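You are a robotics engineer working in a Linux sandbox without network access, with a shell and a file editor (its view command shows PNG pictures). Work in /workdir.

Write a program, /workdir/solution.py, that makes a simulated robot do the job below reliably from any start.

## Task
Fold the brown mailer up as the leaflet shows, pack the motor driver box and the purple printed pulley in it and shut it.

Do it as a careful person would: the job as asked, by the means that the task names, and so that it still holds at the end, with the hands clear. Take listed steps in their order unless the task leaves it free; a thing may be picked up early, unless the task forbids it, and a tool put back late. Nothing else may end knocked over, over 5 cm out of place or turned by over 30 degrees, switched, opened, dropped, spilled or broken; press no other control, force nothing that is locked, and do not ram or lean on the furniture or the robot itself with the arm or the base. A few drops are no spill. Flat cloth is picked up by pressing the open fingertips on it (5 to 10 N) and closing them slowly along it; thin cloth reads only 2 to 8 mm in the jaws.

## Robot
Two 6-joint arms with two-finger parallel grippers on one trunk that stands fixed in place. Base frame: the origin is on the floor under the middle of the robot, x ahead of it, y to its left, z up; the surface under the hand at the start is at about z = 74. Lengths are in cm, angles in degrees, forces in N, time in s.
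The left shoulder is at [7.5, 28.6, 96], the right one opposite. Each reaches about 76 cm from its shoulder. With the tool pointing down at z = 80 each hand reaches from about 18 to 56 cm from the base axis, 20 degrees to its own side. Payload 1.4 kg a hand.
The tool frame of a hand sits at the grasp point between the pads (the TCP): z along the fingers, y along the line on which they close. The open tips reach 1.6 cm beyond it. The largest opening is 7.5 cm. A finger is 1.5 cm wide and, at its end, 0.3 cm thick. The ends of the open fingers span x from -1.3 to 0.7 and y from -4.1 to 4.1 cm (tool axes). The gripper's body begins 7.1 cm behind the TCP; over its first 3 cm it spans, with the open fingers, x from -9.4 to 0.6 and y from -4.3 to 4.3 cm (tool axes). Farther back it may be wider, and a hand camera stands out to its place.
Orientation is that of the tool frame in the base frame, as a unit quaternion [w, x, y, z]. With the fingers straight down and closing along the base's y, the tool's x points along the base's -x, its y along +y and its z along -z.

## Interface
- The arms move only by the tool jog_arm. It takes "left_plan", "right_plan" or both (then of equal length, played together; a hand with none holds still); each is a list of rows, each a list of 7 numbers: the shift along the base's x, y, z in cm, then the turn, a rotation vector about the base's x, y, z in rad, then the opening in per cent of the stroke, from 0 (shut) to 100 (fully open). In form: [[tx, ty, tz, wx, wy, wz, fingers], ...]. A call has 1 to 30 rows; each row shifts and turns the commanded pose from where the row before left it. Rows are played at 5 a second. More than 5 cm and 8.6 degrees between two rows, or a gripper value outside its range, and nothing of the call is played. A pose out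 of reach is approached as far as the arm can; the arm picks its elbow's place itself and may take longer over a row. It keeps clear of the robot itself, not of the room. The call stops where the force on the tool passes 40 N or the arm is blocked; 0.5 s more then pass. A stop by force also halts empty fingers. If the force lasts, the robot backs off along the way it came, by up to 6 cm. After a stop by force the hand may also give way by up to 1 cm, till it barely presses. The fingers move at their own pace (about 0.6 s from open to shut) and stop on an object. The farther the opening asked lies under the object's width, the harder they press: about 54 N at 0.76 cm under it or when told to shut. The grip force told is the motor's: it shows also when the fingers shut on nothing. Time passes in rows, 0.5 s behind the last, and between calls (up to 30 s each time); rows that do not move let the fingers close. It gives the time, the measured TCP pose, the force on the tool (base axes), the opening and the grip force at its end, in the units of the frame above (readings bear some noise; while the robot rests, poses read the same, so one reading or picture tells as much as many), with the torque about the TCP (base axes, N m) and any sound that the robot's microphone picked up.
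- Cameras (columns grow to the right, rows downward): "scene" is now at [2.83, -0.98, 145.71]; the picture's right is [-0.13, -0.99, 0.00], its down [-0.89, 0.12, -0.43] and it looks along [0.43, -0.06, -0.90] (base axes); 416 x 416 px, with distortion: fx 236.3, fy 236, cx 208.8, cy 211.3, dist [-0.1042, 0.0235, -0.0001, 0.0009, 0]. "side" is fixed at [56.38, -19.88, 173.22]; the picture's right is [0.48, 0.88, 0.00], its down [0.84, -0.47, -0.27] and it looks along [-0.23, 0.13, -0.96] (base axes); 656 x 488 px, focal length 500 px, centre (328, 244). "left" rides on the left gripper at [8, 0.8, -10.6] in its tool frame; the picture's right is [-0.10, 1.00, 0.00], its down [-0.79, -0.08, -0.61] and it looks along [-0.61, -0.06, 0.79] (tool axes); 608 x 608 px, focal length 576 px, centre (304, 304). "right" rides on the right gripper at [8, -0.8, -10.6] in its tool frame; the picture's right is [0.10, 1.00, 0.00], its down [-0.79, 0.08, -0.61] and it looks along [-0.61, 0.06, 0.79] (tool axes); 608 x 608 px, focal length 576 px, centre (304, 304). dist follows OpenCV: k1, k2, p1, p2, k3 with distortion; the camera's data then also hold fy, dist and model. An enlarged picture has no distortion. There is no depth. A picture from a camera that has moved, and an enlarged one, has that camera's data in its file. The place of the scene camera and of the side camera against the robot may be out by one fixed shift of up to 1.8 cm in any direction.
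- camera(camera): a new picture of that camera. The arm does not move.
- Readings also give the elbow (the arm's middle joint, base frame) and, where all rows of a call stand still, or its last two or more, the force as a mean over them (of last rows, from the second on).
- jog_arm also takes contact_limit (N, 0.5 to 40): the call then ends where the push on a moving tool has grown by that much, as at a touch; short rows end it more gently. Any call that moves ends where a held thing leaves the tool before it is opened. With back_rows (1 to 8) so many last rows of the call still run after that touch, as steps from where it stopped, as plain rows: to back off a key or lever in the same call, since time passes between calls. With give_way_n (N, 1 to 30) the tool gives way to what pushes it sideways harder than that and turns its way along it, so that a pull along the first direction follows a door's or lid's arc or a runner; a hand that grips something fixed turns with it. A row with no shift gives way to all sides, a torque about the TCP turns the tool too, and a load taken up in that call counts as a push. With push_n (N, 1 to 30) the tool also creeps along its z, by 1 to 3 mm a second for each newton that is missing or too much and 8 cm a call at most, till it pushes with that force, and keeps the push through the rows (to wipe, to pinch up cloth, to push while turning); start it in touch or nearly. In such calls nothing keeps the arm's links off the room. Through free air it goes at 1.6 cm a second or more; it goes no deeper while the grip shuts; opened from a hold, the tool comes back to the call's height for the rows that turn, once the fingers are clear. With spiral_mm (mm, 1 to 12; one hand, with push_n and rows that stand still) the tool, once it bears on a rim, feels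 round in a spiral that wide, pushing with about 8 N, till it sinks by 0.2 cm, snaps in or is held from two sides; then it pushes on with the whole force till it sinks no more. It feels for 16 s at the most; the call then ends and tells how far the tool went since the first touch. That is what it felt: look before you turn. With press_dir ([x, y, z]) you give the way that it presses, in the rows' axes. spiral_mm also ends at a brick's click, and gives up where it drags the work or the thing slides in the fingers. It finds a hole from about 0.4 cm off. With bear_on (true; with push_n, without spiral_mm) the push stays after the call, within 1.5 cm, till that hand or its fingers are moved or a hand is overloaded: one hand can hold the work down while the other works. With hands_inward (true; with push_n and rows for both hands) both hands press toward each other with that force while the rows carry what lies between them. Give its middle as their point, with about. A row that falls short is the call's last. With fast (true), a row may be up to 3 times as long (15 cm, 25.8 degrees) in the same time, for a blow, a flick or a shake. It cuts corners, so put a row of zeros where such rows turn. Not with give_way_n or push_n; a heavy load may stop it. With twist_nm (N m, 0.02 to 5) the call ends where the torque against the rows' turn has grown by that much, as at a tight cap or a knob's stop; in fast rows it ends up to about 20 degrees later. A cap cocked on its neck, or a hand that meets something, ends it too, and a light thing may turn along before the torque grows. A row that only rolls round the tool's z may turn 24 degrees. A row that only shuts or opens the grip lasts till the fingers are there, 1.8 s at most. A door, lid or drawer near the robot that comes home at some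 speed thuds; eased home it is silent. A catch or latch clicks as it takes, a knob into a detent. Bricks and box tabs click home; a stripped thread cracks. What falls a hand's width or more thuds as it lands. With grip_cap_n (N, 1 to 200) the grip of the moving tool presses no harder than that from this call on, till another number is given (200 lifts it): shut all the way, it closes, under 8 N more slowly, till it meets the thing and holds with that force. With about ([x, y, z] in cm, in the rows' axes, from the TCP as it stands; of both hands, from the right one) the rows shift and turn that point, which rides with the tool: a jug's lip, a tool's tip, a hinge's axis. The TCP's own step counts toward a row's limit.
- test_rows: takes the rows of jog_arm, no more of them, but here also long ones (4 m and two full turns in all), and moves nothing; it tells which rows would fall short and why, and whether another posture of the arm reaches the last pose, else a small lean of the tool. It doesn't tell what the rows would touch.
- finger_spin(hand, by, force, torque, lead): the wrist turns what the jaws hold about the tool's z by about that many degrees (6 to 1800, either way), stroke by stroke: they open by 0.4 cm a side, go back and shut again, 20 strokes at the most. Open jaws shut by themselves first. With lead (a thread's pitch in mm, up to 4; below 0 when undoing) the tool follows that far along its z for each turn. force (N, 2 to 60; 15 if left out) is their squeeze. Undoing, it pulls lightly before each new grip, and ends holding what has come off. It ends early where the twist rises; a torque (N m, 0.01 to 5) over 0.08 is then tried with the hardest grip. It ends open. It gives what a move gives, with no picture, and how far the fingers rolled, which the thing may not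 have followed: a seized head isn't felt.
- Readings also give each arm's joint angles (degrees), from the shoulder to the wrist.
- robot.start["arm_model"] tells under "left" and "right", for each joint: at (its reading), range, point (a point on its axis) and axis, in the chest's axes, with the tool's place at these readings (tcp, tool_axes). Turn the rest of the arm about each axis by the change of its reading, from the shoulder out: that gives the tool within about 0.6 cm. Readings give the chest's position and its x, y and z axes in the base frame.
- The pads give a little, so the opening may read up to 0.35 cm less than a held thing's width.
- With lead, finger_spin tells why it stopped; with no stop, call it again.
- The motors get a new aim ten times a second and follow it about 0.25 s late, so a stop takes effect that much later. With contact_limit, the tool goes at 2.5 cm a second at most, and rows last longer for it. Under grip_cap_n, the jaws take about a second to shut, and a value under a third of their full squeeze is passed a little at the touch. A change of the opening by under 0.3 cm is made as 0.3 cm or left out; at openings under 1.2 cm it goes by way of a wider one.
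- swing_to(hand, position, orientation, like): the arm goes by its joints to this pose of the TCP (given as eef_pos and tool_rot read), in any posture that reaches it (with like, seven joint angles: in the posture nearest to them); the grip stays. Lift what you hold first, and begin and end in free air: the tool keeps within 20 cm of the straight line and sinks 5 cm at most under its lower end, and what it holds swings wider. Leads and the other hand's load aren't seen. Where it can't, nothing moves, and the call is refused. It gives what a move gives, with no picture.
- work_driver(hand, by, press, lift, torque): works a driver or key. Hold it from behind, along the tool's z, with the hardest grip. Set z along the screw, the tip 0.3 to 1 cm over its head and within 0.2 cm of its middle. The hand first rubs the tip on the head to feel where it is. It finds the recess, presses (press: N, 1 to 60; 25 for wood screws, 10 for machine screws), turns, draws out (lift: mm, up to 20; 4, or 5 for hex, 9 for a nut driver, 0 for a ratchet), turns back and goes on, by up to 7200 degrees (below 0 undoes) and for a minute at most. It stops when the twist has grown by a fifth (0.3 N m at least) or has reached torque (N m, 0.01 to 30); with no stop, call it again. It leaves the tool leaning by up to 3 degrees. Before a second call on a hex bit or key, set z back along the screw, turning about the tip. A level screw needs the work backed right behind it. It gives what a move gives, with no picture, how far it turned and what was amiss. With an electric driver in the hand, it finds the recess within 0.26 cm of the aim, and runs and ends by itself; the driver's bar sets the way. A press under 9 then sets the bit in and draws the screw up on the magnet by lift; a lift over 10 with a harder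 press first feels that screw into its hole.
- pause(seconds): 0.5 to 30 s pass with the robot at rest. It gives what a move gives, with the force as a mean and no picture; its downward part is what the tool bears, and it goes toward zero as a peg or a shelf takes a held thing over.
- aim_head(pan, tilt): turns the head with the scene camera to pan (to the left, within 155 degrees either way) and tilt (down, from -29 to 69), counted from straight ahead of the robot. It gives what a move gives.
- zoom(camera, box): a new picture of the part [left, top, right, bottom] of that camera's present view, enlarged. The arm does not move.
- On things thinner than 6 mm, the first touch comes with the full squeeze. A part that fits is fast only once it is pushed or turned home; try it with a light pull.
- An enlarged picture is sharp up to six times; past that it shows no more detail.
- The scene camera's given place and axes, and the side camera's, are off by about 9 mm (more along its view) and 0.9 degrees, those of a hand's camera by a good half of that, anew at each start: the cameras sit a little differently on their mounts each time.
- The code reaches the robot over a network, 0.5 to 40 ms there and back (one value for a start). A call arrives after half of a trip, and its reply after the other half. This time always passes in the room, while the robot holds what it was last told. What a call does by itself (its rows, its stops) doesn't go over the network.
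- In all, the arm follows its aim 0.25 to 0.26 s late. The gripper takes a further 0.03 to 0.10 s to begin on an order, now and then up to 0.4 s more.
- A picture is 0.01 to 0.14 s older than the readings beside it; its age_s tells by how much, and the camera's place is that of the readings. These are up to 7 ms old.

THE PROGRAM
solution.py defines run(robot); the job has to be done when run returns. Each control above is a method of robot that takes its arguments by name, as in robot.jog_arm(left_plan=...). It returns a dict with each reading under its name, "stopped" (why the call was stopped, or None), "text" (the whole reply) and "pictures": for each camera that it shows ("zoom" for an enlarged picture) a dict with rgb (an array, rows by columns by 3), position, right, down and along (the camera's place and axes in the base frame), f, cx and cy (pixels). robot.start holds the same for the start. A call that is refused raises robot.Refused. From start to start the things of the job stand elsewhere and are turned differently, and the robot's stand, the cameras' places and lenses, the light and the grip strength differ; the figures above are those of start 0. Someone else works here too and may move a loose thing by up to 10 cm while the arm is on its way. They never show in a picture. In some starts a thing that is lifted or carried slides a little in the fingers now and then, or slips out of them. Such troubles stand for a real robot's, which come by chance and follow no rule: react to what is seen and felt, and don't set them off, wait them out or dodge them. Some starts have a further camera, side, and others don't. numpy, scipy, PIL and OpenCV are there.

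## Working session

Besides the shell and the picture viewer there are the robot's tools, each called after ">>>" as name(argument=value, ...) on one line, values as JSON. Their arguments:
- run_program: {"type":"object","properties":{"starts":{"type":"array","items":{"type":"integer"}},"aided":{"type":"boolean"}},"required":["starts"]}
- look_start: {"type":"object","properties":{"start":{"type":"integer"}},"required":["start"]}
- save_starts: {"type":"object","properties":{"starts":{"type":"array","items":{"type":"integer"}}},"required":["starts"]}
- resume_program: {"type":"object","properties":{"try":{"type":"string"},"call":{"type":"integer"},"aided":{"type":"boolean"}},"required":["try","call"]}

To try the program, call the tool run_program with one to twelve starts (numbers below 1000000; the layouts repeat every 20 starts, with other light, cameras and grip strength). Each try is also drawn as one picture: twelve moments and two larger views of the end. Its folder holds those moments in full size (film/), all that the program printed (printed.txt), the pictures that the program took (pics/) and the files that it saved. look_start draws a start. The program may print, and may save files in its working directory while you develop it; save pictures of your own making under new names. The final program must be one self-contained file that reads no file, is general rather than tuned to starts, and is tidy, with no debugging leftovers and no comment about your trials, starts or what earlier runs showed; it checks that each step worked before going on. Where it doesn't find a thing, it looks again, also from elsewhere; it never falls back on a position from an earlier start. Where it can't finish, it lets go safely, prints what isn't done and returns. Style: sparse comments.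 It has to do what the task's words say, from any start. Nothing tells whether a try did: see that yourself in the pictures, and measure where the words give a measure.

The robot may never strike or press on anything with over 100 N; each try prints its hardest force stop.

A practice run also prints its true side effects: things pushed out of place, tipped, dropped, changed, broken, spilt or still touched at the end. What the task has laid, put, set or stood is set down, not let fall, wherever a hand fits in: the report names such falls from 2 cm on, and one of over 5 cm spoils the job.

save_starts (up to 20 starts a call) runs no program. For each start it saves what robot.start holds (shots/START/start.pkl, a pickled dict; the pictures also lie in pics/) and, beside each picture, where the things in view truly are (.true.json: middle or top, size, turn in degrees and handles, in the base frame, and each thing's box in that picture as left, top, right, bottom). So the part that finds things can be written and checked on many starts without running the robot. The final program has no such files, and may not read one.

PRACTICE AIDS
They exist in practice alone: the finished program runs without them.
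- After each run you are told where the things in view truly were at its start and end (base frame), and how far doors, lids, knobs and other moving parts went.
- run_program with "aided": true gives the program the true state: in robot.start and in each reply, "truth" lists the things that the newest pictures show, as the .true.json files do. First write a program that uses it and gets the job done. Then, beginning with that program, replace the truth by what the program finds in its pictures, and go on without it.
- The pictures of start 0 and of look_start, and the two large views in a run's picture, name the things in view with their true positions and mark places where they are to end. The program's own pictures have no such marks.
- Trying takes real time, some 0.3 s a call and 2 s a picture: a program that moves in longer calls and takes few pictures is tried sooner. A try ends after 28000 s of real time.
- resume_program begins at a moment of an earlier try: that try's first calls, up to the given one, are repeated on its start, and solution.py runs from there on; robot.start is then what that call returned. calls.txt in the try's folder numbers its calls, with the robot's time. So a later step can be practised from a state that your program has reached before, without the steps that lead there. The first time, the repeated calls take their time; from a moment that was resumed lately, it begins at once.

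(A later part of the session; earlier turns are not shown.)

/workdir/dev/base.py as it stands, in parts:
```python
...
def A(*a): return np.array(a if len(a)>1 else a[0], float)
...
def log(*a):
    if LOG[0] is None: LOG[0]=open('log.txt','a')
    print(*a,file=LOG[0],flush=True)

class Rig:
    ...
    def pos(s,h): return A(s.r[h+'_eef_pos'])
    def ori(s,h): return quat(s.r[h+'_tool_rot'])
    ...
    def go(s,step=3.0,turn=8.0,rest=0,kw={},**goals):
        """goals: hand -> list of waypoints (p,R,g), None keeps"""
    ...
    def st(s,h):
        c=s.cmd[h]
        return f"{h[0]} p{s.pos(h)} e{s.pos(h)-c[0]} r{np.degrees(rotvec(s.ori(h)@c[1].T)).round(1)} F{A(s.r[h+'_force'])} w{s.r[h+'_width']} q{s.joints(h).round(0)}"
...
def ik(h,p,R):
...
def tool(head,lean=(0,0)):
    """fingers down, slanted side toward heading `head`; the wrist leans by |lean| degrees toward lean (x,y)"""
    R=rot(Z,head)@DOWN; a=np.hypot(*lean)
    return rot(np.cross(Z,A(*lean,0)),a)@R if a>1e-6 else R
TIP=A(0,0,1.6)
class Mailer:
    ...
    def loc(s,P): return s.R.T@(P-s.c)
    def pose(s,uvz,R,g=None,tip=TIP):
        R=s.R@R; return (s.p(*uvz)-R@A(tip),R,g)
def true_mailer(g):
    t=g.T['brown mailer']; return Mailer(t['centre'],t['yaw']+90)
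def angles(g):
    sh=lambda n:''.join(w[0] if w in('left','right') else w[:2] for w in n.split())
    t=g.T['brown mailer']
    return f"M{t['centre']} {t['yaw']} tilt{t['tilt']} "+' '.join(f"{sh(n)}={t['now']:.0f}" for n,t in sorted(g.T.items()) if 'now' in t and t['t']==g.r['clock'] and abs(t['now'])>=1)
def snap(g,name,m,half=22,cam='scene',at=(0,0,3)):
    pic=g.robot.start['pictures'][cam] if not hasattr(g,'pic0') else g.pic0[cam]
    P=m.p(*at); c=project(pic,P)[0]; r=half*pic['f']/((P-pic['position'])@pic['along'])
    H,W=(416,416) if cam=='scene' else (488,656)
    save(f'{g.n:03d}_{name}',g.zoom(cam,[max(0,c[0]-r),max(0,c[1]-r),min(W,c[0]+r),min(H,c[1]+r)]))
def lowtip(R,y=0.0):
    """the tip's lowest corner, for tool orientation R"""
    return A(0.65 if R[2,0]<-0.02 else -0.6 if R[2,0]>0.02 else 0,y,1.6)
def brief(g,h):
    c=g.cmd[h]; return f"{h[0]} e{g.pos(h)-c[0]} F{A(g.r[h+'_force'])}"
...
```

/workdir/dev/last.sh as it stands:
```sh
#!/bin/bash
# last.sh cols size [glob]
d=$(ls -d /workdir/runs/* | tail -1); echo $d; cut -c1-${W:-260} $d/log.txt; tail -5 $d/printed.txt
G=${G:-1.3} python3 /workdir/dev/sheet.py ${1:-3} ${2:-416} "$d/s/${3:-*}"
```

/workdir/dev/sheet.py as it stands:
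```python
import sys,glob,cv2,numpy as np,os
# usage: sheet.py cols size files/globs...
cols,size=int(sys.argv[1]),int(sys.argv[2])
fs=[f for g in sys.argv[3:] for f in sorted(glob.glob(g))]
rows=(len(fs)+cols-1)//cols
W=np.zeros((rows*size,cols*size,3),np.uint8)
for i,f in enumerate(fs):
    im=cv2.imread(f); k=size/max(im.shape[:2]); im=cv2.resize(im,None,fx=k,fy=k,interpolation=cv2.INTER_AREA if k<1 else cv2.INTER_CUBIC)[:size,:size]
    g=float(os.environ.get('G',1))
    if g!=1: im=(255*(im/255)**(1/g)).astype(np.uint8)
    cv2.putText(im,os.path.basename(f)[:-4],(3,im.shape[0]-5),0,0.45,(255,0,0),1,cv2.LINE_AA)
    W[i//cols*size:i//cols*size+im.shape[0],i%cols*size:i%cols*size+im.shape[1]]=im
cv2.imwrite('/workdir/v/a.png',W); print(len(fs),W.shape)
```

View /workdir/v/a.png

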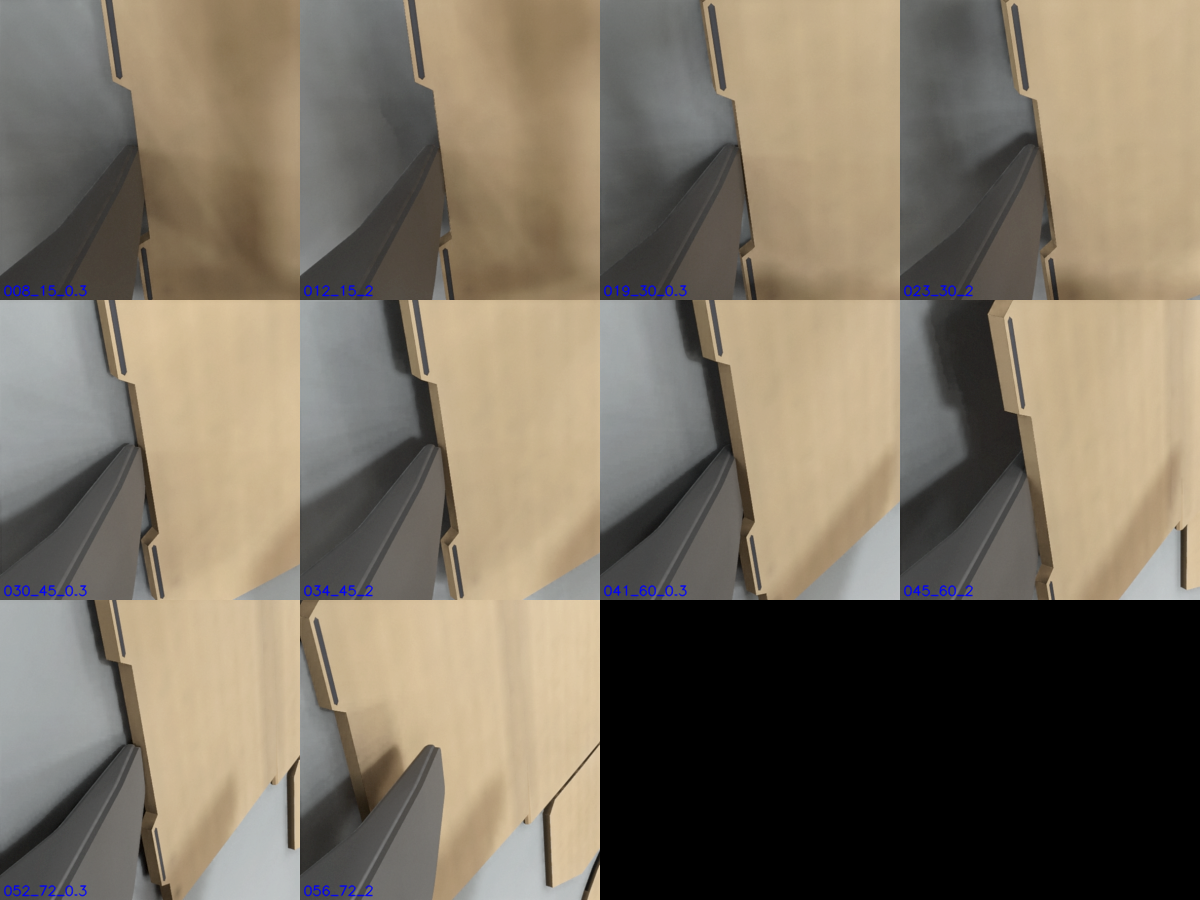

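```bash
cd /workdir; cat > solution.py <<'E'
import sys; sys.path.insert(0,'/workdir/dev')
from base import *
def run(robot):
    g=Rig(robot); m=true_mailer(g)
    L=tool(-90,(0,35)); tl=lowtip(L)
    g.go(left=m.pose((0,14,14),L,100),right=m.pose((0,-22,10),tool(0,(0,-10)),100))
    g.go(left=m.pose((0,7,3),L,100,tl))
    g.go(left=m.pose((0,7,-1.7),L,100,tl),step=1); log(g.st('left'))
    R=tool(0,(0,-35)); tr=A(0,-4.05,1.6)
    g.go(right=m.pose((0,-22.6,3),R,100,tr))
    g.go(right=m.pose((0,-22.6,-.25),R,100,tr),step=1)
    g.go(right=m.pose((0,-20,-0.25),R,100,tr),step=0.5)
    arc=lambda r,a,g_=100,t=tr,R_=R:m.pose((0,-9.33-r*np.cos(np.radians(a)),r*np.sin(np.radians(a))),R_,g_,t)
    for a in (10,20,30,40,50):
        g.go(right=arc(10.7,a),step=0.5); log(a,brief(g,'right'),angles(g))
    snap(g,'a50',m)
    g.go(right=[arc(14,40),arc(15,10)],step=1); log('free',angles(g)); snap(g,'free',m)
    g.go(right=arc(15,10),rest=25); log('free',angles(g))
    R=tool(0,(0,-50))
    g.go(right=[arc(15,3,0,TIP,R),arc(8,6,0,TIP,R)],step=1); log('under',brief(g,'right'),angles(g))
    for top in (60,80,100,120,140,160):
        g.go(right=[arc(5,a,0,TIP,R) for a in range(20,top+1,10)],step=0.6); log(top,brief(g,'right'),angles(g)); snap(g,f'a{top}',m)
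        g.go(right=[arc(5,a,0,TIP,R) for a in range(top,19,-10)],step=1.2); log('   free',angles(g))
    g.go(right=arc(5,20,0,TIP,R),rest=28); log('   free',angles(g))
    robot.pause(seconds=30)
    g.go(right=arc(5,20,0,TIP,R),rest=1); log('   free',angles(g));snap(g,'end',m)
E
```

```text
(no output)
```

>>> run_program(starts=[7], aided=true)

```text
start 7: the program ran to its end; ended at 109 s after 38 calls; force stops 0; side effects: post box is still touched; picture: runs/011_start7/film.png
truly, at the start (base frame, cm): brown mailer middle [36.4, 7.1, 74.1], turned -90.0 degrees; motor driver box middle [51.8, 38.2, 74.9], turned -108.0 degrees; brown mailer inside top [36.8, 7.1, 74.3], turned -90.0 degrees; purple printed pulley middle [47.6, -22.8, 74.8], turned -163.0 degrees; teal t-shirt middle [61.9, -42.0, 77.5], its own corners (two of the hem, then the upper outer ends) [[53.8, -41.6, 74.2], [61.4, -39.7, 74.1], [63.5, -51.9, 74.1], [55.8, -34.7, 74.3]], the middle of its top edge [71.1, -47.3, 74.2], 17% lying open; napkin middle [59.6, 53.8, 76.2], its own corners [[49.9, 55.8, 75.0], [54.1, 45.5, 74.1], [56.6, 46.9, 74.1], [70.3, 63.3, 74.1]], 23% lying open; brown mailer left inner wall middle [36.4, 25.9, 74.1], turned to 0.0 degrees (shut 90.0, open 0.0); brown mailer left wall top middle [36.4, 22.7, 74.1], turned to 0.0 degrees (shut 90.0, open 0.0); brown mailer right inner wall middle [36.4, -11.7, 74.1], turned to 0.0 degrees (shut 90.0, open 0.0); brown mailer left outer wall middle [36.4, 19.4, 74.1], turned to -0.0 degrees (shut 90.0, open 0.0); brown mailer right wall top middle [36.4, -8.5, 74.1], turned to 0.0 degrees (shut 90.0, open 0.0); brown mailer left front ear middle [28.2, 18.5, 74.1], turned to -0.0 degrees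 (shut 90.0, open 0.0)
truly, at the end (base frame, cm): brown mailer middle [37.2, 11.0, 74.1], turned -87.0 degrees; motor driver box middle [51.8, 38.2, 74.9], turned -108.0 degrees; brown mailer inside top [37.6, 11.0, 74.3], turned -87.0 degrees; purple printed pulley middle [47.6, -22.8, 74.8], turned -163.0 degrees; brown mailer right inner wall middle [38.1, -7.8, 74.1], turned to 0.0 degrees (shut 90.0, open 0.0); brown mailer right wall top middle [37.9, -4.6, 74.2], turned to -0.0 degrees (shut 90.0, open 0.0); brown mailer right outer wall middle [37.7, -1.3, 74.2], turned to 0.0 degrees (shut 90.0, open 0.0); brown mailer left outer wall middle [36.6, 23.3, 74.2], turned to 0.1 degrees (shut 90.0, open 0.0); brown mailer back wall middle [45.5, 11.4, 74.1], turned to -0.0 degrees (shut 90.0, open 0.0); brown mailer front wall middle [28.8, 10.6, 74.2], turned to 0.0 degrees (shut 90.0, open 0.0); brown mailer right front ear middle [29.5, -0.7, 74.2], turned to 0.0 degrees (shut 90.0, open 0.0); brown mailer left back ear middle [44.8, 22.7, 74.2], turned to 0.0 degrees (shut 90.0, open 0.0); brown mailer left front ear middle [28.4, 22.0, 74.2], turned to 0.0 degrees (shut 90.0, open 0.0); brown mailer left wall top middle [36.4, 26.6, 74.2], turned to -0.0 degrees (shut 90.0, open 0.0); brown mailer right back ear middle [45.9, 0.0, 74.2], turned to 0.0 degrees (shut 90.0, open 0.0); brown mailer left inner wall middle [36.2, 29.8, 74.2], turned to -0.0 degrees (shut 90.0, open 0.0)
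truly, parts that move: brown mailer left inner wall turns from 90 (shut) to 0 (open) degrees: 0 at the start, 0 to 0 on the way, -0 at the end; brown mailer left wall top turns from 90 (shut) to 0 (open) degrees: 0 at the start, 0 to 0 on the way, -0 at the end; brown mailer right inner wall turns from 90 (shut) to 0 (open) degrees: 0 at the start, 0 to 0.1 on the way, 0 at the end; brown mailer left outer wall turns from 90 (shut) to 0 (open) degrees: -0 at the start, -0 to 0.1 on the way, 0.1 at the end; brown mailer right wall top turns from 90 (shut) to 0 (open) degrees: 0 at the start, -0.1 to 0 on the way, -0 at the end; brown mailer left front ear turns from 90 (shut) to 0 (open) degrees: -0 at the start, -0 to -0 on the way, 0 at the end; brown mailer right outer wall turns from 90 (shut) to 0 (open) degrees: -0 at the start, -0 to -0 on the way, 0 at the end; brown mailer left back ear turns from 90 (shut) to 0 (open) degrees: 0 at the start, 0 to 0 on the way, 0 at the end
```

```bash
cd /workdir; dev/last.sh 5 300
```

```text
/workdir/runs/011_start7
l p[36.5  14.24 75.69] e[ 0.1  -0.25  1.71] r[-0.9  0.   0.2] F[-3.5  3.3 13.6] w7.5 q[ 17.  30. 127.  12.  56. -69.]
10 r e[-0.19 -0.37 -0.5 ] F[-0.2 -0.5 -0.8] M[36.5, 7.0, 74.1] -90.0 tilt0 
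20 r e[-0.1  -0.34 -0.54] F[ 2.  -0.9 -1.5] M[36.5, 7.0, 74.1] -90.0 tilt0 
30 r e[-0.1  -0.22 -0.45] F[ 0.5 -0.5 -1.7] M[36.5, 7.0, 74.1] -90.0 tilt0 
40 r e[-0.08 -0.24 -0.44] F[ 5.1  0.3 -2.4] M[36.5, 7.0, 74.1] -90.0 tilt0 
50 r e[-0.02 -0.07 -0.39] F[-1.5  0.2  0.2] M[36.5, 7.0, 74.1] -90.0 tilt0 
free M[36.5, 7.0, 74.1] -90.0 tilt0 
free M[36.5, 7.0, 74.1] -90.0 tilt0 
under r e[ 0.26 -2.94 -0.13] F[  2.6 -19.8   8.6] M[36.8, 7.9, 74.1] -89.0 tilt0 
60 r e[-0.12 -0.27 -0.68] F[ 0.2  0.  -0.7] M[37.1, 11.3, 74.1] -87.0 tilt0 
   free M[37.1, 11.3, 74.1] -87.0 tilt0 
80 r e[-0.33 -0.25 -0.36] F[ 0.8 -0.8 -0.3] M[37.1, 11.2, 74.1] -87.0 tilt0 
   free M[37.1, 11.2, 74.1] -87.0 tilt0 
100 r e[-0.1  -0.18  0.08] F[-1.7 -1.4  1.3] M[37.1, 11.2, 74.1] -87.0 tilt0 
   free M[37.1, 11.2, 74.1] -87.0 tilt0 
120 r e[-0.03 -0.25 -0.01] F[-1.9 -0.6  0.3] M[37.1, 11.2, 74.1] -87.0 tilt0 
   free M[37.1, 11.2, 74.1] -87.0 tilt0 
140 r e[ 0.   -0.21  0.13] F[-2.1 -1.5  0.8] M[37.1, 11.1, 74.1] -87.0 tilt0 
   free M[37.1, 11.1, 74.1] -87.0 tilt0 
160 r e[-0.22 -0.31  0.1 ] F[-1.6 -1.8  1.3] M[37.1, 11.1, 74.1] -87.0 tilt0 
   free M[37.1, 11.1, 74.1] -87.0 tilt0 
   free M[37.1, 11.1, 74.1] -87.0 tilt0 
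   free M[37.2, 11.0, 74.1] -87.0 tilt0 
9 (600, 1500, 3)
```

View /workdir/v/a.png

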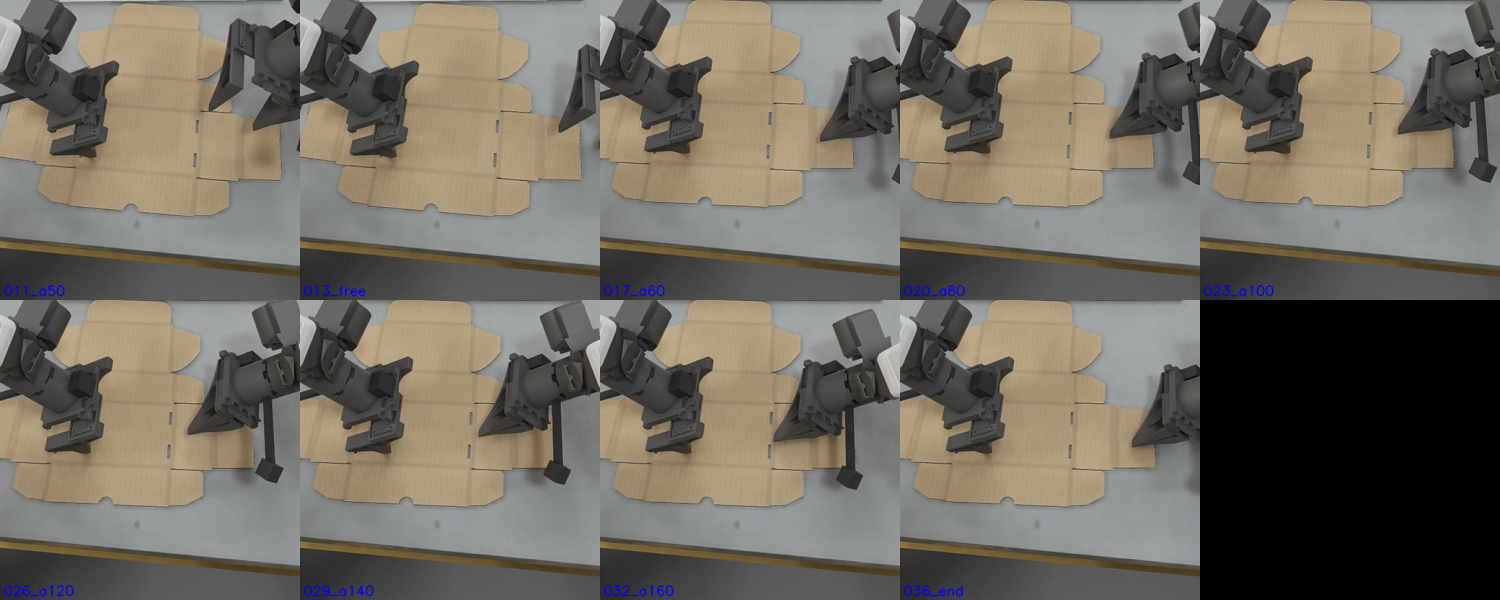

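```bash
cd /workdir; python3 - <<'E'
s=open('solution.py').read()
s=s.replace("""    g.go(right=m.pose((0,-22.6,-.25),R,100,tr),step=1)
    g.go(right=m.pose((0,-20,-0.25),R,100,tr),step=0.5)
""","""    g.go(right=m.pose((0,-22.6,-.8),R,100,tr),step=1)
    z0=m.loc(g.pos('right')+g.ori('right')@tr)[2]; log('z0',z0)
    g.go(right=m.pose((0,-22.6,z0-0.3),R,100,tr),step=0.5)
    g.go(right=m.pose((0,-19.8,z0-0.3),R,100,tr),step=0.5); log(brief(g,'right'))
""").replace("    robot.pause(seconds=30)\n","    robot.pause(seconds=20)\n")
open('solution.py','w').write(s)
E
```

```text
(no output)
```

>>> run_program(starts=[7], aided=true)

```text
start 7: the program ran to its end; ended at 100 s after 39 calls; force stops 0; side effects: post box is still touched; picture: runs/012_start7/film.png
truly, at the start (base frame, cm): brown mailer middle [36.4, 7.1, 74.1], turned -90.0 degrees; motor driver box middle [51.8, 38.2, 74.9], turned -108.0 degrees; brown mailer inside top [36.8, 7.1, 74.3], turned -90.0 degrees; purple printed pulley middle [47.6, -22.8, 74.8], turned -163.0 degrees; teal t-shirt middle [61.9, -42.0, 77.5], its own corners (two of the hem, then the upper outer ends) [[53.8, -41.6, 74.2], [61.4, -39.7, 74.1], [63.5, -51.9, 74.1], [55.8, -34.7, 74.3]], the middle of its top edge [71.1, -47.3, 74.2], 17% lying open; napkin middle [59.6, 53.8, 76.2], its own corners [[49.9, 55.8, 75.0], [54.1, 45.5, 74.1], [56.6, 46.9, 74.1], [70.3, 63.3, 74.1]], 23% lying open; brown mailer left inner wall middle [36.4, 25.9, 74.1], turned to 0.0 degrees (shut 90.0, open 0.0); brown mailer left wall top middle [36.4, 22.7, 74.1], turned to 0.0 degrees (shut 90.0, open 0.0); brown mailer right inner wall middle [36.4, -11.7, 74.1], turned to 0.0 degrees (shut 90.0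, open 0.0); brown mailer left outer wall middle [36.4, 19.4, 74.1], turned to -0.0 degrees (shut 90.0, open 0.0); brown mailer right wall top middle [36.4, -8.5, 74.1], turned to 0.0 degrees (shut 90.0, open 0.0); brown mailer left front ear middle [28.2, 18.5, 74.1], turned to -0.0 degrees (shut 90.0, open 0.0)
truly, at the end (base frame, cm): brown mailer middle [37.2, 11.1, 74.1], turned -87.0 degrees; motor driver box middle [51.8, 38.2, 74.9], turned -108.0 degrees; brown mailer inside top [37.6, 11.1, 74.3], turned -87.0 degrees; purple printed pulley middle [47.6, -22.8, 74.8], turned -163.0 degrees; brown mailer right inner wall middle [38.2, -7.7, 74.2], turned to 0.0 degrees (shut 90.0, open 0.0); brown mailer right wall top middle [38.1, -4.5, 74.2], turned to -0.0 degrees (shut 90.0, open 0.0); brown mailer right outer wall middle [37.9, -1.2, 74.2], turned to 0.0 degrees (shut 90.0, open 0.0); brown mailer left outer wall middle [36.6, 23.3, 74.2], turned to 0.0 degrees (shut 90.0, open 0.0); brown mailer back wall middle [45.6, 11.5, 74.1], turned to -0.0 degrees (shut 90.0, open 0.0); brown mailer front wall middle [28.9, 10.6, 74.2], turned to 0.0 degrees (shut 90.0, open 0.0); brown mailer right front ear middle [29.6, -0.7, 74.2], turned to 0.0 degrees (shut 90.0, open 0.0); brown mailer left back ear middle [44.8, 22.8, 74.2], turned to 0.0 degrees (shut 90.0, open 0.0); brown mailer left front ear middle [28.4, 22.0, 74.2], turned to 0.0 degrees (shut 90.0, open 0.0); brown mailer left wall top middle [36.4, 26.6, 74.2], turned to -0.0 degrees (shut 90.0, open 0.0); brown mailer right back ear middle [46.0, 0.1, 74.2], turned to 0.0 degrees (shut 90.0, open 0.0); brown mailer left inner wall middle [36.2, 29.8, 74.2], turned to -0.0 degrees (shut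 90.0, open 0.0)
truly, parts that move: brown mailer left inner wall turns from 90 (shut) to 0 (open) degrees: 0 at the start, 0 to 0 on the way, -0 at the end; brown mailer left wall top turns from 90 (shut) to 0 (open) degrees: 0 at the start, 0 to 0 on the way, -0 at the end; brown mailer right inner wall turns from 90 (shut) to 0 (open) degrees: 0 at the start, 0 to 0.1 on the way, 0 at the end; brown mailer left outer wall turns from 90 (shut) to 0 (open) degrees: -0 at the start, -0 to -0 on the way, 0 at the end; brown mailer right wall top turns from 90 (shut) to 0 (open) degrees: 0 at the start, -0.1 to 0 on the way, -0 at the end; brown mailer left front ear turns from 90 (shut) to 0 (open) degrees: -0 at the start, -0 to -0 on the way, 0 at the end; brown mailer right outer wall turns from 90 (shut) to 0 (open) degrees: -0 at the start, -0 to -0 on the way, 0 at the end; brown mailer left back ear turns from 90 (shut) to 0 (open) degrees: 0 at the start, 0 to 0 on the way, 0 at the end
```

```bash
cd /workdir; dev/last.sh 5 300
```

```text
/workdir/runs/012_start7
l p[36.51 14.24 75.68] e[ 0.11 -0.25  1.7 ] r[-1.3  0.2  0.1] F[-3.9  3.3 13.3] w7.5 q[ 17.  30. 127.  12.  56. -69.]
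z0 0.11488453765564088
r e[ 0.24 -1.54  0.22] F[-0.4 -5.3  5.6]
10 r e[-0.04 -0.38 -0.5 ] F[-4.2 -1.4  0.3] M[36.5, 7.0, 74.1] -90.0 tilt0 
20 r e[-0.11 -0.26 -0.42] F[ 0.   0.2 -0.1] M[36.5, 7.0, 74.1] -90.0 tilt0 
30 r e[-0.12 -0.24 -0.47] F[-0.3 -0.4 -2. ] M[36.5, 7.0, 74.1] -90.0 tilt0 
40 r e[-0.03 -0.12 -0.44] F[ 0.1  0.  -0.4] M[36.5, 7.0, 74.1] -90.0 tilt0 
50 r e[-0.09 -0.08 -0.45] F[ 0.2  0.3 -0.3] M[36.5, 7.0, 74.1] -90.0 tilt0 
free M[36.5, 7.0, 74.1] -90.0 tilt0 
free M[36.5, 7.0, 74.1] -90.0 tilt0 
under r e[ 0.26 -3.01 -0.18] F[  0.4 -17.1   8.8] M[36.8, 7.9, 74.2] -89.0 tilt0 
60 r e[-0.32 -0.24 -0.85] F[-0.9 -0.9  1.7] M[37.2, 11.3, 74.1] -87.0 tilt0 
   free M[37.2, 11.3, 74.1] -87.0 tilt0 
80 r e[-0.33 -0.2  -0.38] F[-0.1 -1.  -0.6] M[37.2, 11.3, 74.1] -87.0 tilt0 
   free M[37.2, 11.3, 74.1] -87.0 tilt0 
100 r e[-0.18 -0.12  0.1 ] F[ 3.3 -0.6 -1.4] M[37.2, 11.2, 74.1] -87.0 tilt0 
   free M[37.2, 11.2, 74.1] -87.0 tilt0 
120 r e[-0.09 -0.03  0.1 ] F[-0.9 -0.7  0.3] M[37.2, 11.2, 74.1] -87.0 tilt0 
   free M[37.2, 11.2, 74.1] -87.0 tilt0 
140 r e[-0.14 -0.26  0.14] F[-2.   0.   0.2] M[37.2, 11.2, 74.1] -87.0 tilt0 
   free M[37.2, 11.2, 74.1] -87.0 tilt0 
160 r e[-0.15 -0.18  0.11] F[-0.8 -0.6  2. ] M[37.2, 11.1, 74.1] -87.0 tilt0 
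   free M[37.2, 11.1, 74.1] -87.0 tilt0 
   free M[37.2, 11.1, 74.1] -87.0 tilt0 
   free M[37.2, 11.1, 74.1] -87.0 tilt0 
9 (600, 1500, 3)
```

View /workdir/v/a.png

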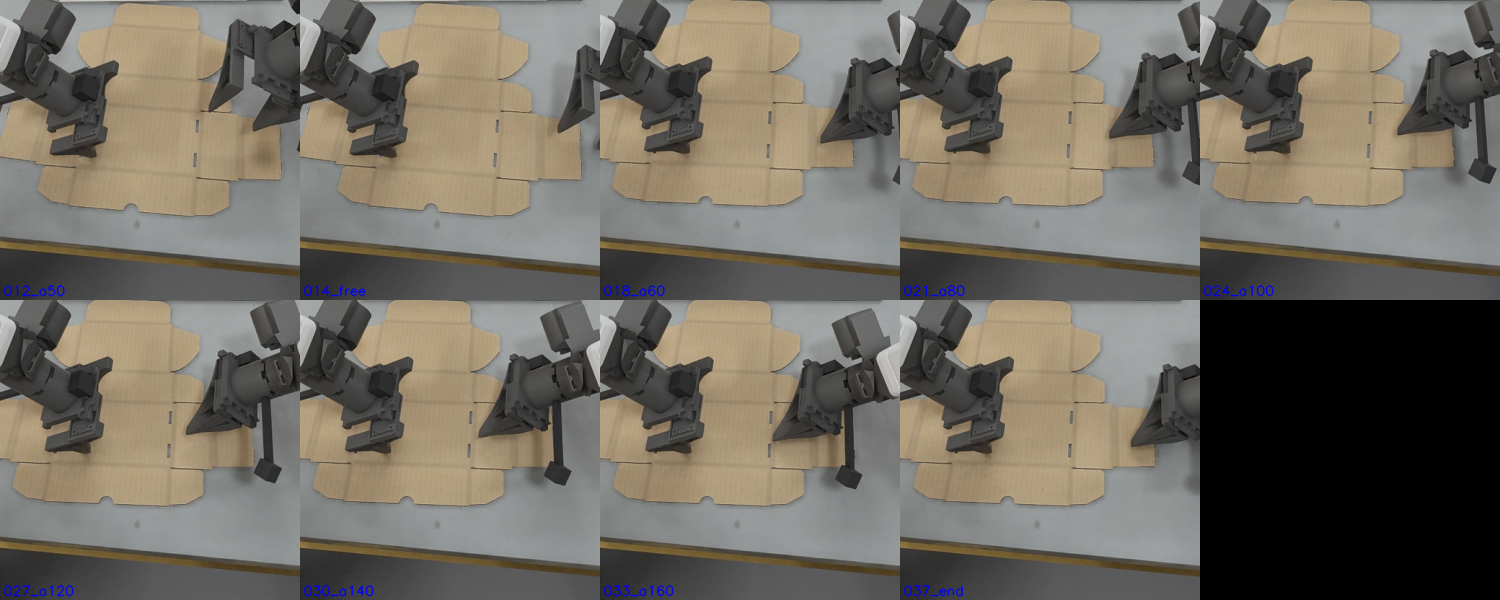

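```bash
cd /workdir
python3 - <<'E'
s=open('solution.py').read()
s=s.replace("R=tool(0,(0,-35)); tr","R=tool(0,(0,-15)); tr")
s=s.replace("""    for a in (10,20,30,40,50):
        g.go(right=arc(10.7,a),step=0.5); log(a,brief(g,'right'),angles(g))
""","""    for a in (3,6,10,20,30,40,50):
        g.go(right=arc(10.7,a,R_=tool(0,(0,-15-a*0.7))),step=0.3); log(a,brief(g,'right'),angles(g))
    if g.T['right outer wall']['now']<5: return
    R=tool(0,(0,-50))
""").replace("[arc(14,40),arc(15,10)]","[arc(14,40,R_=R),arc(15,10,R_=R)]").replace("arc(15,10),rest","arc(15,10,R_=R),rest")
open('solution.py','w').write(s)
E
cat solution.py
```

```text
import sys; sys.path.insert(0,'/workdir/dev')
from base import *
def run(robot):
    g=Rig(robot); m=true_mailer(g)
    L=tool(-90,(0,35)); tl=lowtip(L)
    g.go(left=m.pose((0,14,14),L,100),right=m.pose((0,-22,10),tool(0,(0,-10)),100))
    g.go(left=m.pose((0,7,3),L,100,tl))
    g.go(left=m.pose((0,7,-1.7),L,100,tl),step=1); log(g.st('left'))
    R=tool(0,(0,-15)); tr=A(0,-4.05,1.6)
    g.go(right=m.pose((0,-22.6,3),R,100,tr))
    g.go(right=m.pose((0,-22.6,-.8),R,100,tr),step=1)
    z0=m.loc(g.pos('right')+g.ori('right')@tr)[2]; log('z0',z0)
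    g.go(right=m.pose((0,-22.6,z0-0.3),R,100,tr),step=0.5)
    g.go(right=m.pose((0,-19.8,z0-0.3),R,100,tr),step=0.5); log(brief(g,'right'))
    arc=lambda r,a,g_=100,t=tr,R_=R:m.pose((0,-9.33-r*np.cos(np.radians(a)),r*np.sin(np.radians(a))),R_,g_,t)
    for a in (3,6,10,20,30,40,50):
        g.go(right=arc(10.7,a,R_=tool(0,(0,-15-a*0.7))),step=0.3); log(a,brief(g,'right'),angles(g))
    if g.T['right outer wall']['now']<5: return
    R=tool(0,(0,-50))
    snap(g,'a50',m)
    g.go(right=[arc(14,40,R_=R),arc(15,10,R_=R)],step=1); log('free',angles(g)); snap(g,'free',m)
    g.go(right=arc(15,10,R_=R),rest=25); log('free',angles(g))
    R=tool(0,(0,-50))
    g.go(right=[arc(15,3,0,TIP,R),arc(8,6,0,TIP,R)],step=1); log('under',brief(g,'right'),angles(g))
    for top in (60,80,100,120,140,160):
        g.go(right=[arc(5,a,0,TIP,R) for a in range(20,top+1,10)],step=0.6); log(top,brief(g,'right'),angles(g)); snap(g,f'a{top}',m)
        g.go(right=[arc(5,a,0,TIP,R) for a in range(top,19,-10)],step=1.2); log('   free',angles(g))
    g.go(right=arc(5,20,0,TIP,R),rest=28); log('   free',angles(g))
    robot.pause(seconds=20)
    g.go(right=arc(5,20,0,TIP,R),rest=1); log('   free',angles(g));snap(g,'end',m)
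```

>>> run_program(starts=[7], aided=true)

```text
start 7: the program ran to its end; ended at 23 s after 14 calls; force stops 0; side effects: post box is still touched; picture: runs/013_start7/film.png
truly, at the start (base frame, cm): brown mailer middle [36.4, 7.1, 74.1], turned -90.0 degrees; motor driver box middle [51.8, 38.2, 74.9], turned -108.0 degrees; brown mailer inside top [36.8, 7.1, 74.3], turned -90.0 degrees; purple printed pulley middle [47.6, -22.8, 74.8], turned -163.0 degrees; teal t-shirt middle [61.9, -42.0, 77.5], its own corners (two of the hem, then the upper outer ends) [[53.8, -41.6, 74.2], [61.4, -39.7, 74.1], [63.5, -51.9, 74.1], [55.8, -34.7, 74.3]], the middle of its top edge [71.1, -47.3, 74.2], 17% lying open; napkin middle [59.6, 53.8, 76.2], its own corners [[49.9, 55.8, 75.0], [54.1, 45.5, 74.1], [56.6, 46.9, 74.1], [70.3, 63.3, 74.1]], 23% lying open; brown mailer left inner wall middle [36.4, 25.9, 74.1], turned to 0.0 degrees (shut 90.0, open 0.0); brown mailer left wall top middle [36.4, 22.7, 74.1], turned to 0.0 degrees (shut 90.0, open 0.0); brown mailer right inner wall middle [36.4, -11.7, 74.1], turned to 0.0 degrees (shut 90.0, open 0.0); brown mailer left outer wall middle [36.4, 19.4, 74.1], turned to -0.0 degrees (shut 90.0, open 0.0); brown mailer right wall top middle [36.4, -8.5, 74.1], turned to 0.0 degrees (shut 90.0, open 0.0); brown mailer left front ear middle [28.2, 18.5, 74.1], turned to -0.0 degrees (shut 90.0, open 0.0)
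truly, at the end (base frame, cm): brown mailer middle [36.5, 7.0, 74.1], turned -90.0 degrees; motor driver box middle [51.8, 38.2, 74.9], turned -108.0 degrees; brown mailer inside top [36.9, 7.0, 74.3], turned -90.0 degrees; purple printed pulley middle [47.6, -22.8, 74.8], turned -163.0 degrees; brown mailer left outer wall middle [36.4, 19.3, 74.2], turned to 0.0 degrees (shut 90.0, open 0.0); brown mailer left wall top middle [36.4, 22.6, 74.2], turned to -0.0 degrees (shut 90.0, open 0.0); brown mailer left back ear middle [44.6, 18.4, 74.2], turned to 0.0 degrees (shut 90.0, open 0.0); brown mailer left front ear middle [28.2, 18.3, 74.2], turned to 0.0 degrees (shut 90.0, open 0.0); brown mailer back wall middle [44.8, 7.0, 74.2], turned to 0.0 degrees (shut 90.0, open 0.0); brown mailer right wall top middle [36.6, -8.6, 74.2], turned to 9.3 degrees (shut 90.0, open 0.0); brown mailer left inner wall middle [36.4, 25.8, 74.2], turned to -0.0 degrees (shut 90.0, open 0.0); brown mailer front wall middle [28.2, 6.9, 74.2], turned to 0.0 degrees (shut 90.0, open 0.0); brown mailer right inner wall middle [36.6, -11.8, 74.7], turned to -1.6 degrees (shut 90.0, open 0.0); brown mailer right outer wall middle [36.5, -5.3, 74.2], turned to 0.0 degrees (shut 90.0, open 0.0); brown mailer right front ear middle [28.3, -4.4, 74.2], turned to 0.0 degrees (shut 90.0, open 0.0); brown mailer right back ear middle [44.8, -4.3, 74.2], turned to 0.0 degrees (shut 90.0, open 0.0)
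truly, parts that move: brown mailer left inner wall turns from 90 (shut) to 0 (open) degrees: 0 at the start, 0 to 0 on the way, -0 at the end; brown mailer left wall top turns from 90 (shut) to 0 (open) degrees: 0 at the start, 0 to 0 on the way, -0 at the end; brown mailer right inner wall turns from 90 (shut) to 0 (open) degrees: 0 at the start, -1.6 to 11.3 on the way, -1.6 at the end; brown mailer left outer wall turns from 90 (shut) to 0 (open) degrees: -0 at the start, -0 to -0 on the way, 0 at the end; brown mailer right wall top turns from 90 (shut) to 0 (open) degrees: 0 at the start, 0 to 12 on the way, 9.3 at the end; brown mailer left front ear turns from 90 (shut) to 0 (open) degrees: -0 at the start, -0 to -0 on the way, 0 at the end; brown mailer right outer wall turns from 90 (shut) to 0 (open) degrees: -0 at the start, -0 to 10.1 on the way, 0 at the end; brown mailer left back ear turns from 90 (shut) to 0 (open) degrees: 0 at the start, 0 to 0 on the way, 0 at the end
```

```bash
cd /workdir; dev/last.sh 5 300
```

```text
/workdir/runs/013_start7
l p[36.53 14.23 75.68] e[ 0.13 -0.26  1.7 ] r[-1.   0.   0.4] F[-4.5  3.6 13.8] w7.5 q[ 17.  30. 127.  11.  56. -68.]
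z0 -0.05737643757530009
r e[-0.09 -1.37  0.13] F[-2.3 -3.1  2.4]
3 r e[-0.03 -1.16 -0.6 ] F[ 4.8  0.9 -2.2] M[36.5, 7.0, 74.1] -90.0 tilt0 
6 r e[-0.02 -1.18 -0.6 ] F[ 6.3 -0.4 -3. ] M[36.5, 7.0, 74.1] -90.0 tilt0 rouwa=2
10 r e[-0.02 -1.24 -0.76] F[ 1.2 -1.6 -1.4] M[36.5, 7.0, 74.1] -90.0 tilt0 rinwa=2 rouwa=4 rwato=2
20 r e[ 0.04 -1.36 -0.84] F[ 2.5 -2.5 -0.4] M[36.5, 7.0, 74.1] -90.0 tilt0 rinwa=6 rouwa=7 rwato=7
30 r e[ 0.04 -1.47 -0.88] F[ 0.6 -3.   0.1] M[36.5, 7.0, 74.1] -90.0 tilt0 rinwa=11 rouwa=10 rwato=12
40 r e[ 0.14 -0.38 -0.28] F[ 3.3 -0.9 -0.6] M[36.5, 7.0, 74.1] -90.0 tilt0 rinwa=-2 rwato=9
50 r e[-0.05 -0.01 -0.27] F[ 2.4  0.2 -0.9] M[36.5, 7.0, 74.1] -90.0 tilt0 rinwa=-2 rwato=9Traceback (most recent call last):
  File "/workdir/dev/sheet.py", line 13, in <module>
    cv2.imwrite('/workdir/v/a.png',W); print(len(fs),W.shape)
    ~~~~~~~~~~~^^^^^^^^^^^^^^^^^^^^^^
cv2.error: OpenCV(4.12.0) /io/opencv/modules/imgcodecs/src/loadsave.cpp:1146: error: (-215:Assertion failed) !_img.empty() in function 'imwrite'
```

View /workdir/v/a.png

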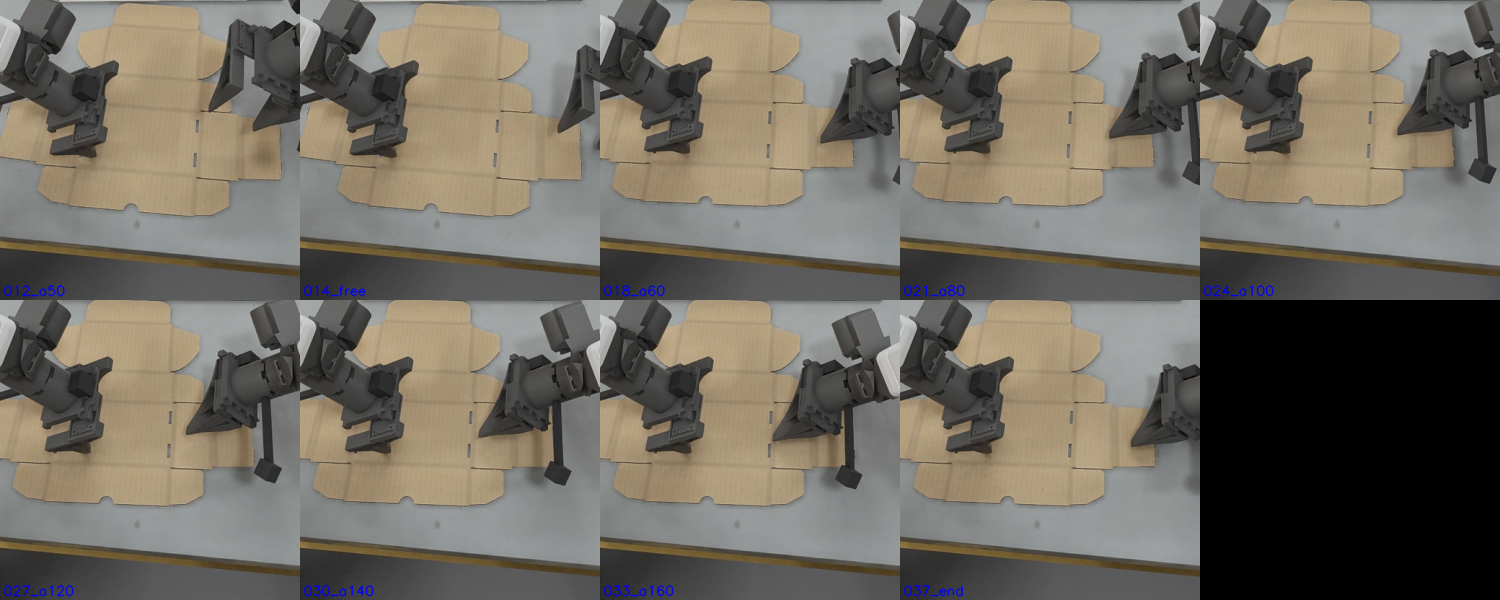

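```bash
cd /workdir; cat > solution.py <<'E'
import sys; sys.path.insert(0,'/workdir/dev')
from base import *
def run(robot):
    g=Rig(robot); m=true_mailer(g)
    L=tool(-90,(0,35)); tl=lowtip(L)
    g.go(left=m.pose((0,14,14),L,100),right=m.pose((0,-22,10),tool(0,(0,-10)),100))
    g.go(left=m.pose((0,7,3),L,100,tl))
    g.go(left=m.pose((0,7,-1.7),L,100,tl),step=1)
    R=tool(0,(0,-15)); tr=A(0,-4.05,1.6)
    g.go(right=m.pose((0,-22.6,3),R,100,tr))
    g.go(right=m.pose((0,-22.6,-.8),R,100,tr),step=1)
    z0=m.loc(g.pos('right')+g.ori('right')@tr)[2]; log('z0',z0)
    g.go(right=m.pose((0,-22.6,z0-0.3),R,100,tr),step=0.5)
    g.go(right=m.pose((0,-19.8,z0-0.3),R,100,tr),step=0.5); log(brief(g,'right'))
    arc=lambda r,a,g_=100,t=tr,R_=R:m.pose((0,-9.33-r*np.cos(np.radians(a)),r*np.sin(np.radians(a))),R_,g_,t)
    for a in (3,10,20,25):
        g.go(right=arc(10.7,a,R_=tool(0,(0,-15-a*0.5))),step=0.3); log(a,brief(g,'right'),angles(g))
    g.go(right=arc(14,20,R_=tool(0,(0,-30))),step=0.3);log('free',angles(g))
    R=tool(0,(0,-60))
    g.go(right=arc(14,10,R_=R),rest=10); log('free',angles(g))
    g.go(right=m.pose((0,-23,-0.4),R,100,tr),step=1)
    g.go(right=m.pose((0,-20,-0.1),R,100,tr),step=0.5); log('under',brief(g,'right'),angles(g))
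    for a in (10,20,30,40,50,60):
        g.go(right=arc(10,a,R_=R),step=0.6); log(a,brief(g,'right'),angles(g))
    snap(g,'a60',m)
    g.go(right=[arc(10,a,R_=R) for a in (40,20,5)]+[arc(14,5,R_=R)],step=1); log('free',angles(g)); snap(g,'free',m)
    R=tool(0,(0,-55))
    g.go(right=[arc(15,3,0,TIP,R),arc(8,8,0,TIP,R)],step=1); log('under',brief(g,'right'),angles(g))
    for top in (60,90,120,150):
        g.go(right=[arc(5,a,0,TIP,R) for a in range(20,top+1,10)],step=0.6); log(top,brief(g,'right'),angles(g)); snap(g,f'a{top}',m)
        g.go(right=[arc(5,a,0,TIP,R) for a in range(top,19,-10)],step=1.2); log('   free',angles(g))
    g.go(right=arc(5,20,0,TIP,R),rest=28); log('   free',angles(g))
    robot.pause(seconds=20)
    g.go(right=arc(5,20,0,TIP,R),rest=1); log('   free',angles(g));snap(g,'end',m)
E
```

```text
(no output)
```

>>> run_program(starts=[7], aided=true)

```text
start 7: the program ran to its end; ended at 96 s after 41 calls; force stops 0; side effects: post box is still touched; picture: runs/014_start7/film.png
truly, at the start (base frame, cm): brown mailer middle [36.4, 7.1, 74.1], turned -90.0 degrees; motor driver box middle [51.8, 38.2, 74.9], turned -108.0 degrees; brown mailer inside top [36.8, 7.1, 74.3], turned -90.0 degrees; purple printed pulley middle [47.6, -22.8, 74.8], turned -163.0 degrees; teal t-shirt middle [61.9, -42.0, 77.5], its own corners (two of the hem, then the upper outer ends) [[53.8, -41.6, 74.2], [61.4, -39.7, 74.1], [63.5, -51.9, 74.1], [55.8, -34.7, 74.3]], the middle of its top edge [71.1, -47.3, 74.2], 17% lying open; napkin middle [59.6, 53.8, 76.2], its own corners [[49.9, 55.8, 75.0], [54.1, 45.5, 74.1], [56.6, 46.9, 74.1], [70.3, 63.3, 74.1]], 23% lying open; brown mailer left inner wall middle [36.4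, 25.9, 74.1], turned to 0.0 degrees (shut 90.0, open 0.0); brown mailer left wall top middle [36.4, 22.7, 74.1], turned to 0.0 degrees (shut 90.0, open 0.0); brown mailer right inner wall middle [36.4, -11.7, 74.1], turned to 0.0 degrees (shut 90.0, open 0.0); brown mailer left outer wall middle [36.4, 19.4, 74.1], turned to -0.0 degrees (shut 90.0, open 0.0); brown mailer right wall top middle [36.4, -8.5, 74.1], turned to 0.0 degrees (shut 90.0, open 0.0); brown mailer left front ear middle [28.2, 18.5, 74.1], turned to -0.0 degrees (shut 90.0, open 0.0)
truly, at the end (base frame, cm): brown mailer middle [36.6, 6.9, 74.1], turned -90.0 degrees; motor driver box middle [51.8, 38.2, 74.9], turned -108.0 degrees; brown mailer inside top [37.0, 6.9, 74.3], turned -90.0 degrees; purple printed pulley middle [48.6, -22.1, 74.8], turned -165.0 degrees; brown mailer right wall top middle [36.7, -8.7, 74.2], turned to -0.0 degrees (shut 90.0, open 0.0); brown mailer right outer wall middle [36.7, -5.4, 74.2], turned to 0.0 degrees (shut 90.0, open 0.0); brown mailer right inner wall middle [36.7, -11.9, 74.2], turned to 0.0 degrees (shut 90.0, open 0.0); brown mailer left outer wall middle [36.5, 19.2, 74.2], turned to 0.0 degrees (shut 90.0, open 0.0); brown mailer left wall top middle [36.5, 22.5, 74.2], turned to -0.0 degrees (shut 90.0, open 0.0); brown mailer right front ear middle [28.4, -4.5, 74.2], turned to 0.0 degrees (shut 90.0, open 0.0); brown mailer left back ear middle [44.7, 18.3, 74.2], turned to 0.0 degrees (shut 90.0, open 0.0); brown mailer left front ear middle [28.3, 18.2, 74.2], turned to 0.0 degrees (shut 90.0, open 0.0); brown mailer right back ear middle [44.9, -4.4, 74.2], turned to 0.0 degrees (shut 90.0, open 0.0); brown mailer back wall middle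 [44.9, 7.0, 74.1], turned to 0.0 degrees (shut 90.0, open 0.0); brown mailer front wall middle [28.3, 6.9, 74.2], turned to 0.0 degrees (shut 90.0, open 0.0); brown mailer left inner wall middle [36.5, 25.7, 74.2], turned to -0.0 degrees (shut 90.0, open 0.0)
truly, parts that move: brown mailer left inner wall turns from 90 (shut) to 0 (open) degrees: 0 at the start, 0 to 0 on the way, -0 at the end; brown mailer left wall top turns from 90 (shut) to 0 (open) degrees: 0 at the start, 0 to 0 on the way, -0 at the end; brown mailer right inner wall turns from 90 (shut) to 0 (open) degrees: 0 at the start, 0 to 8 on the way, 0 at the end; brown mailer left outer wall turns from 90 (shut) to 0 (open) degrees: -0 at the start, -0 to -0 on the way, 0 at the end; brown mailer right wall top turns from 90 (shut) to 0 (open) degrees: 0 at the start, -0.2 to 8.6 on the way, -0 at the end; brown mailer left front ear turns from 90 (shut) to 0 (open) degrees: -0 at the start, -0 to -0 on the way, 0 at the end; brown mailer right outer wall turns from 90 (shut) to 0 (open) degrees: -0 at the start, -0 to 9.1 on the way, 0 at the end; brown mailer left back ear turns from 90 (shut) to 0 (open) degrees: 0 at the start, 0 to 0 on the way, 0 at the end
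```

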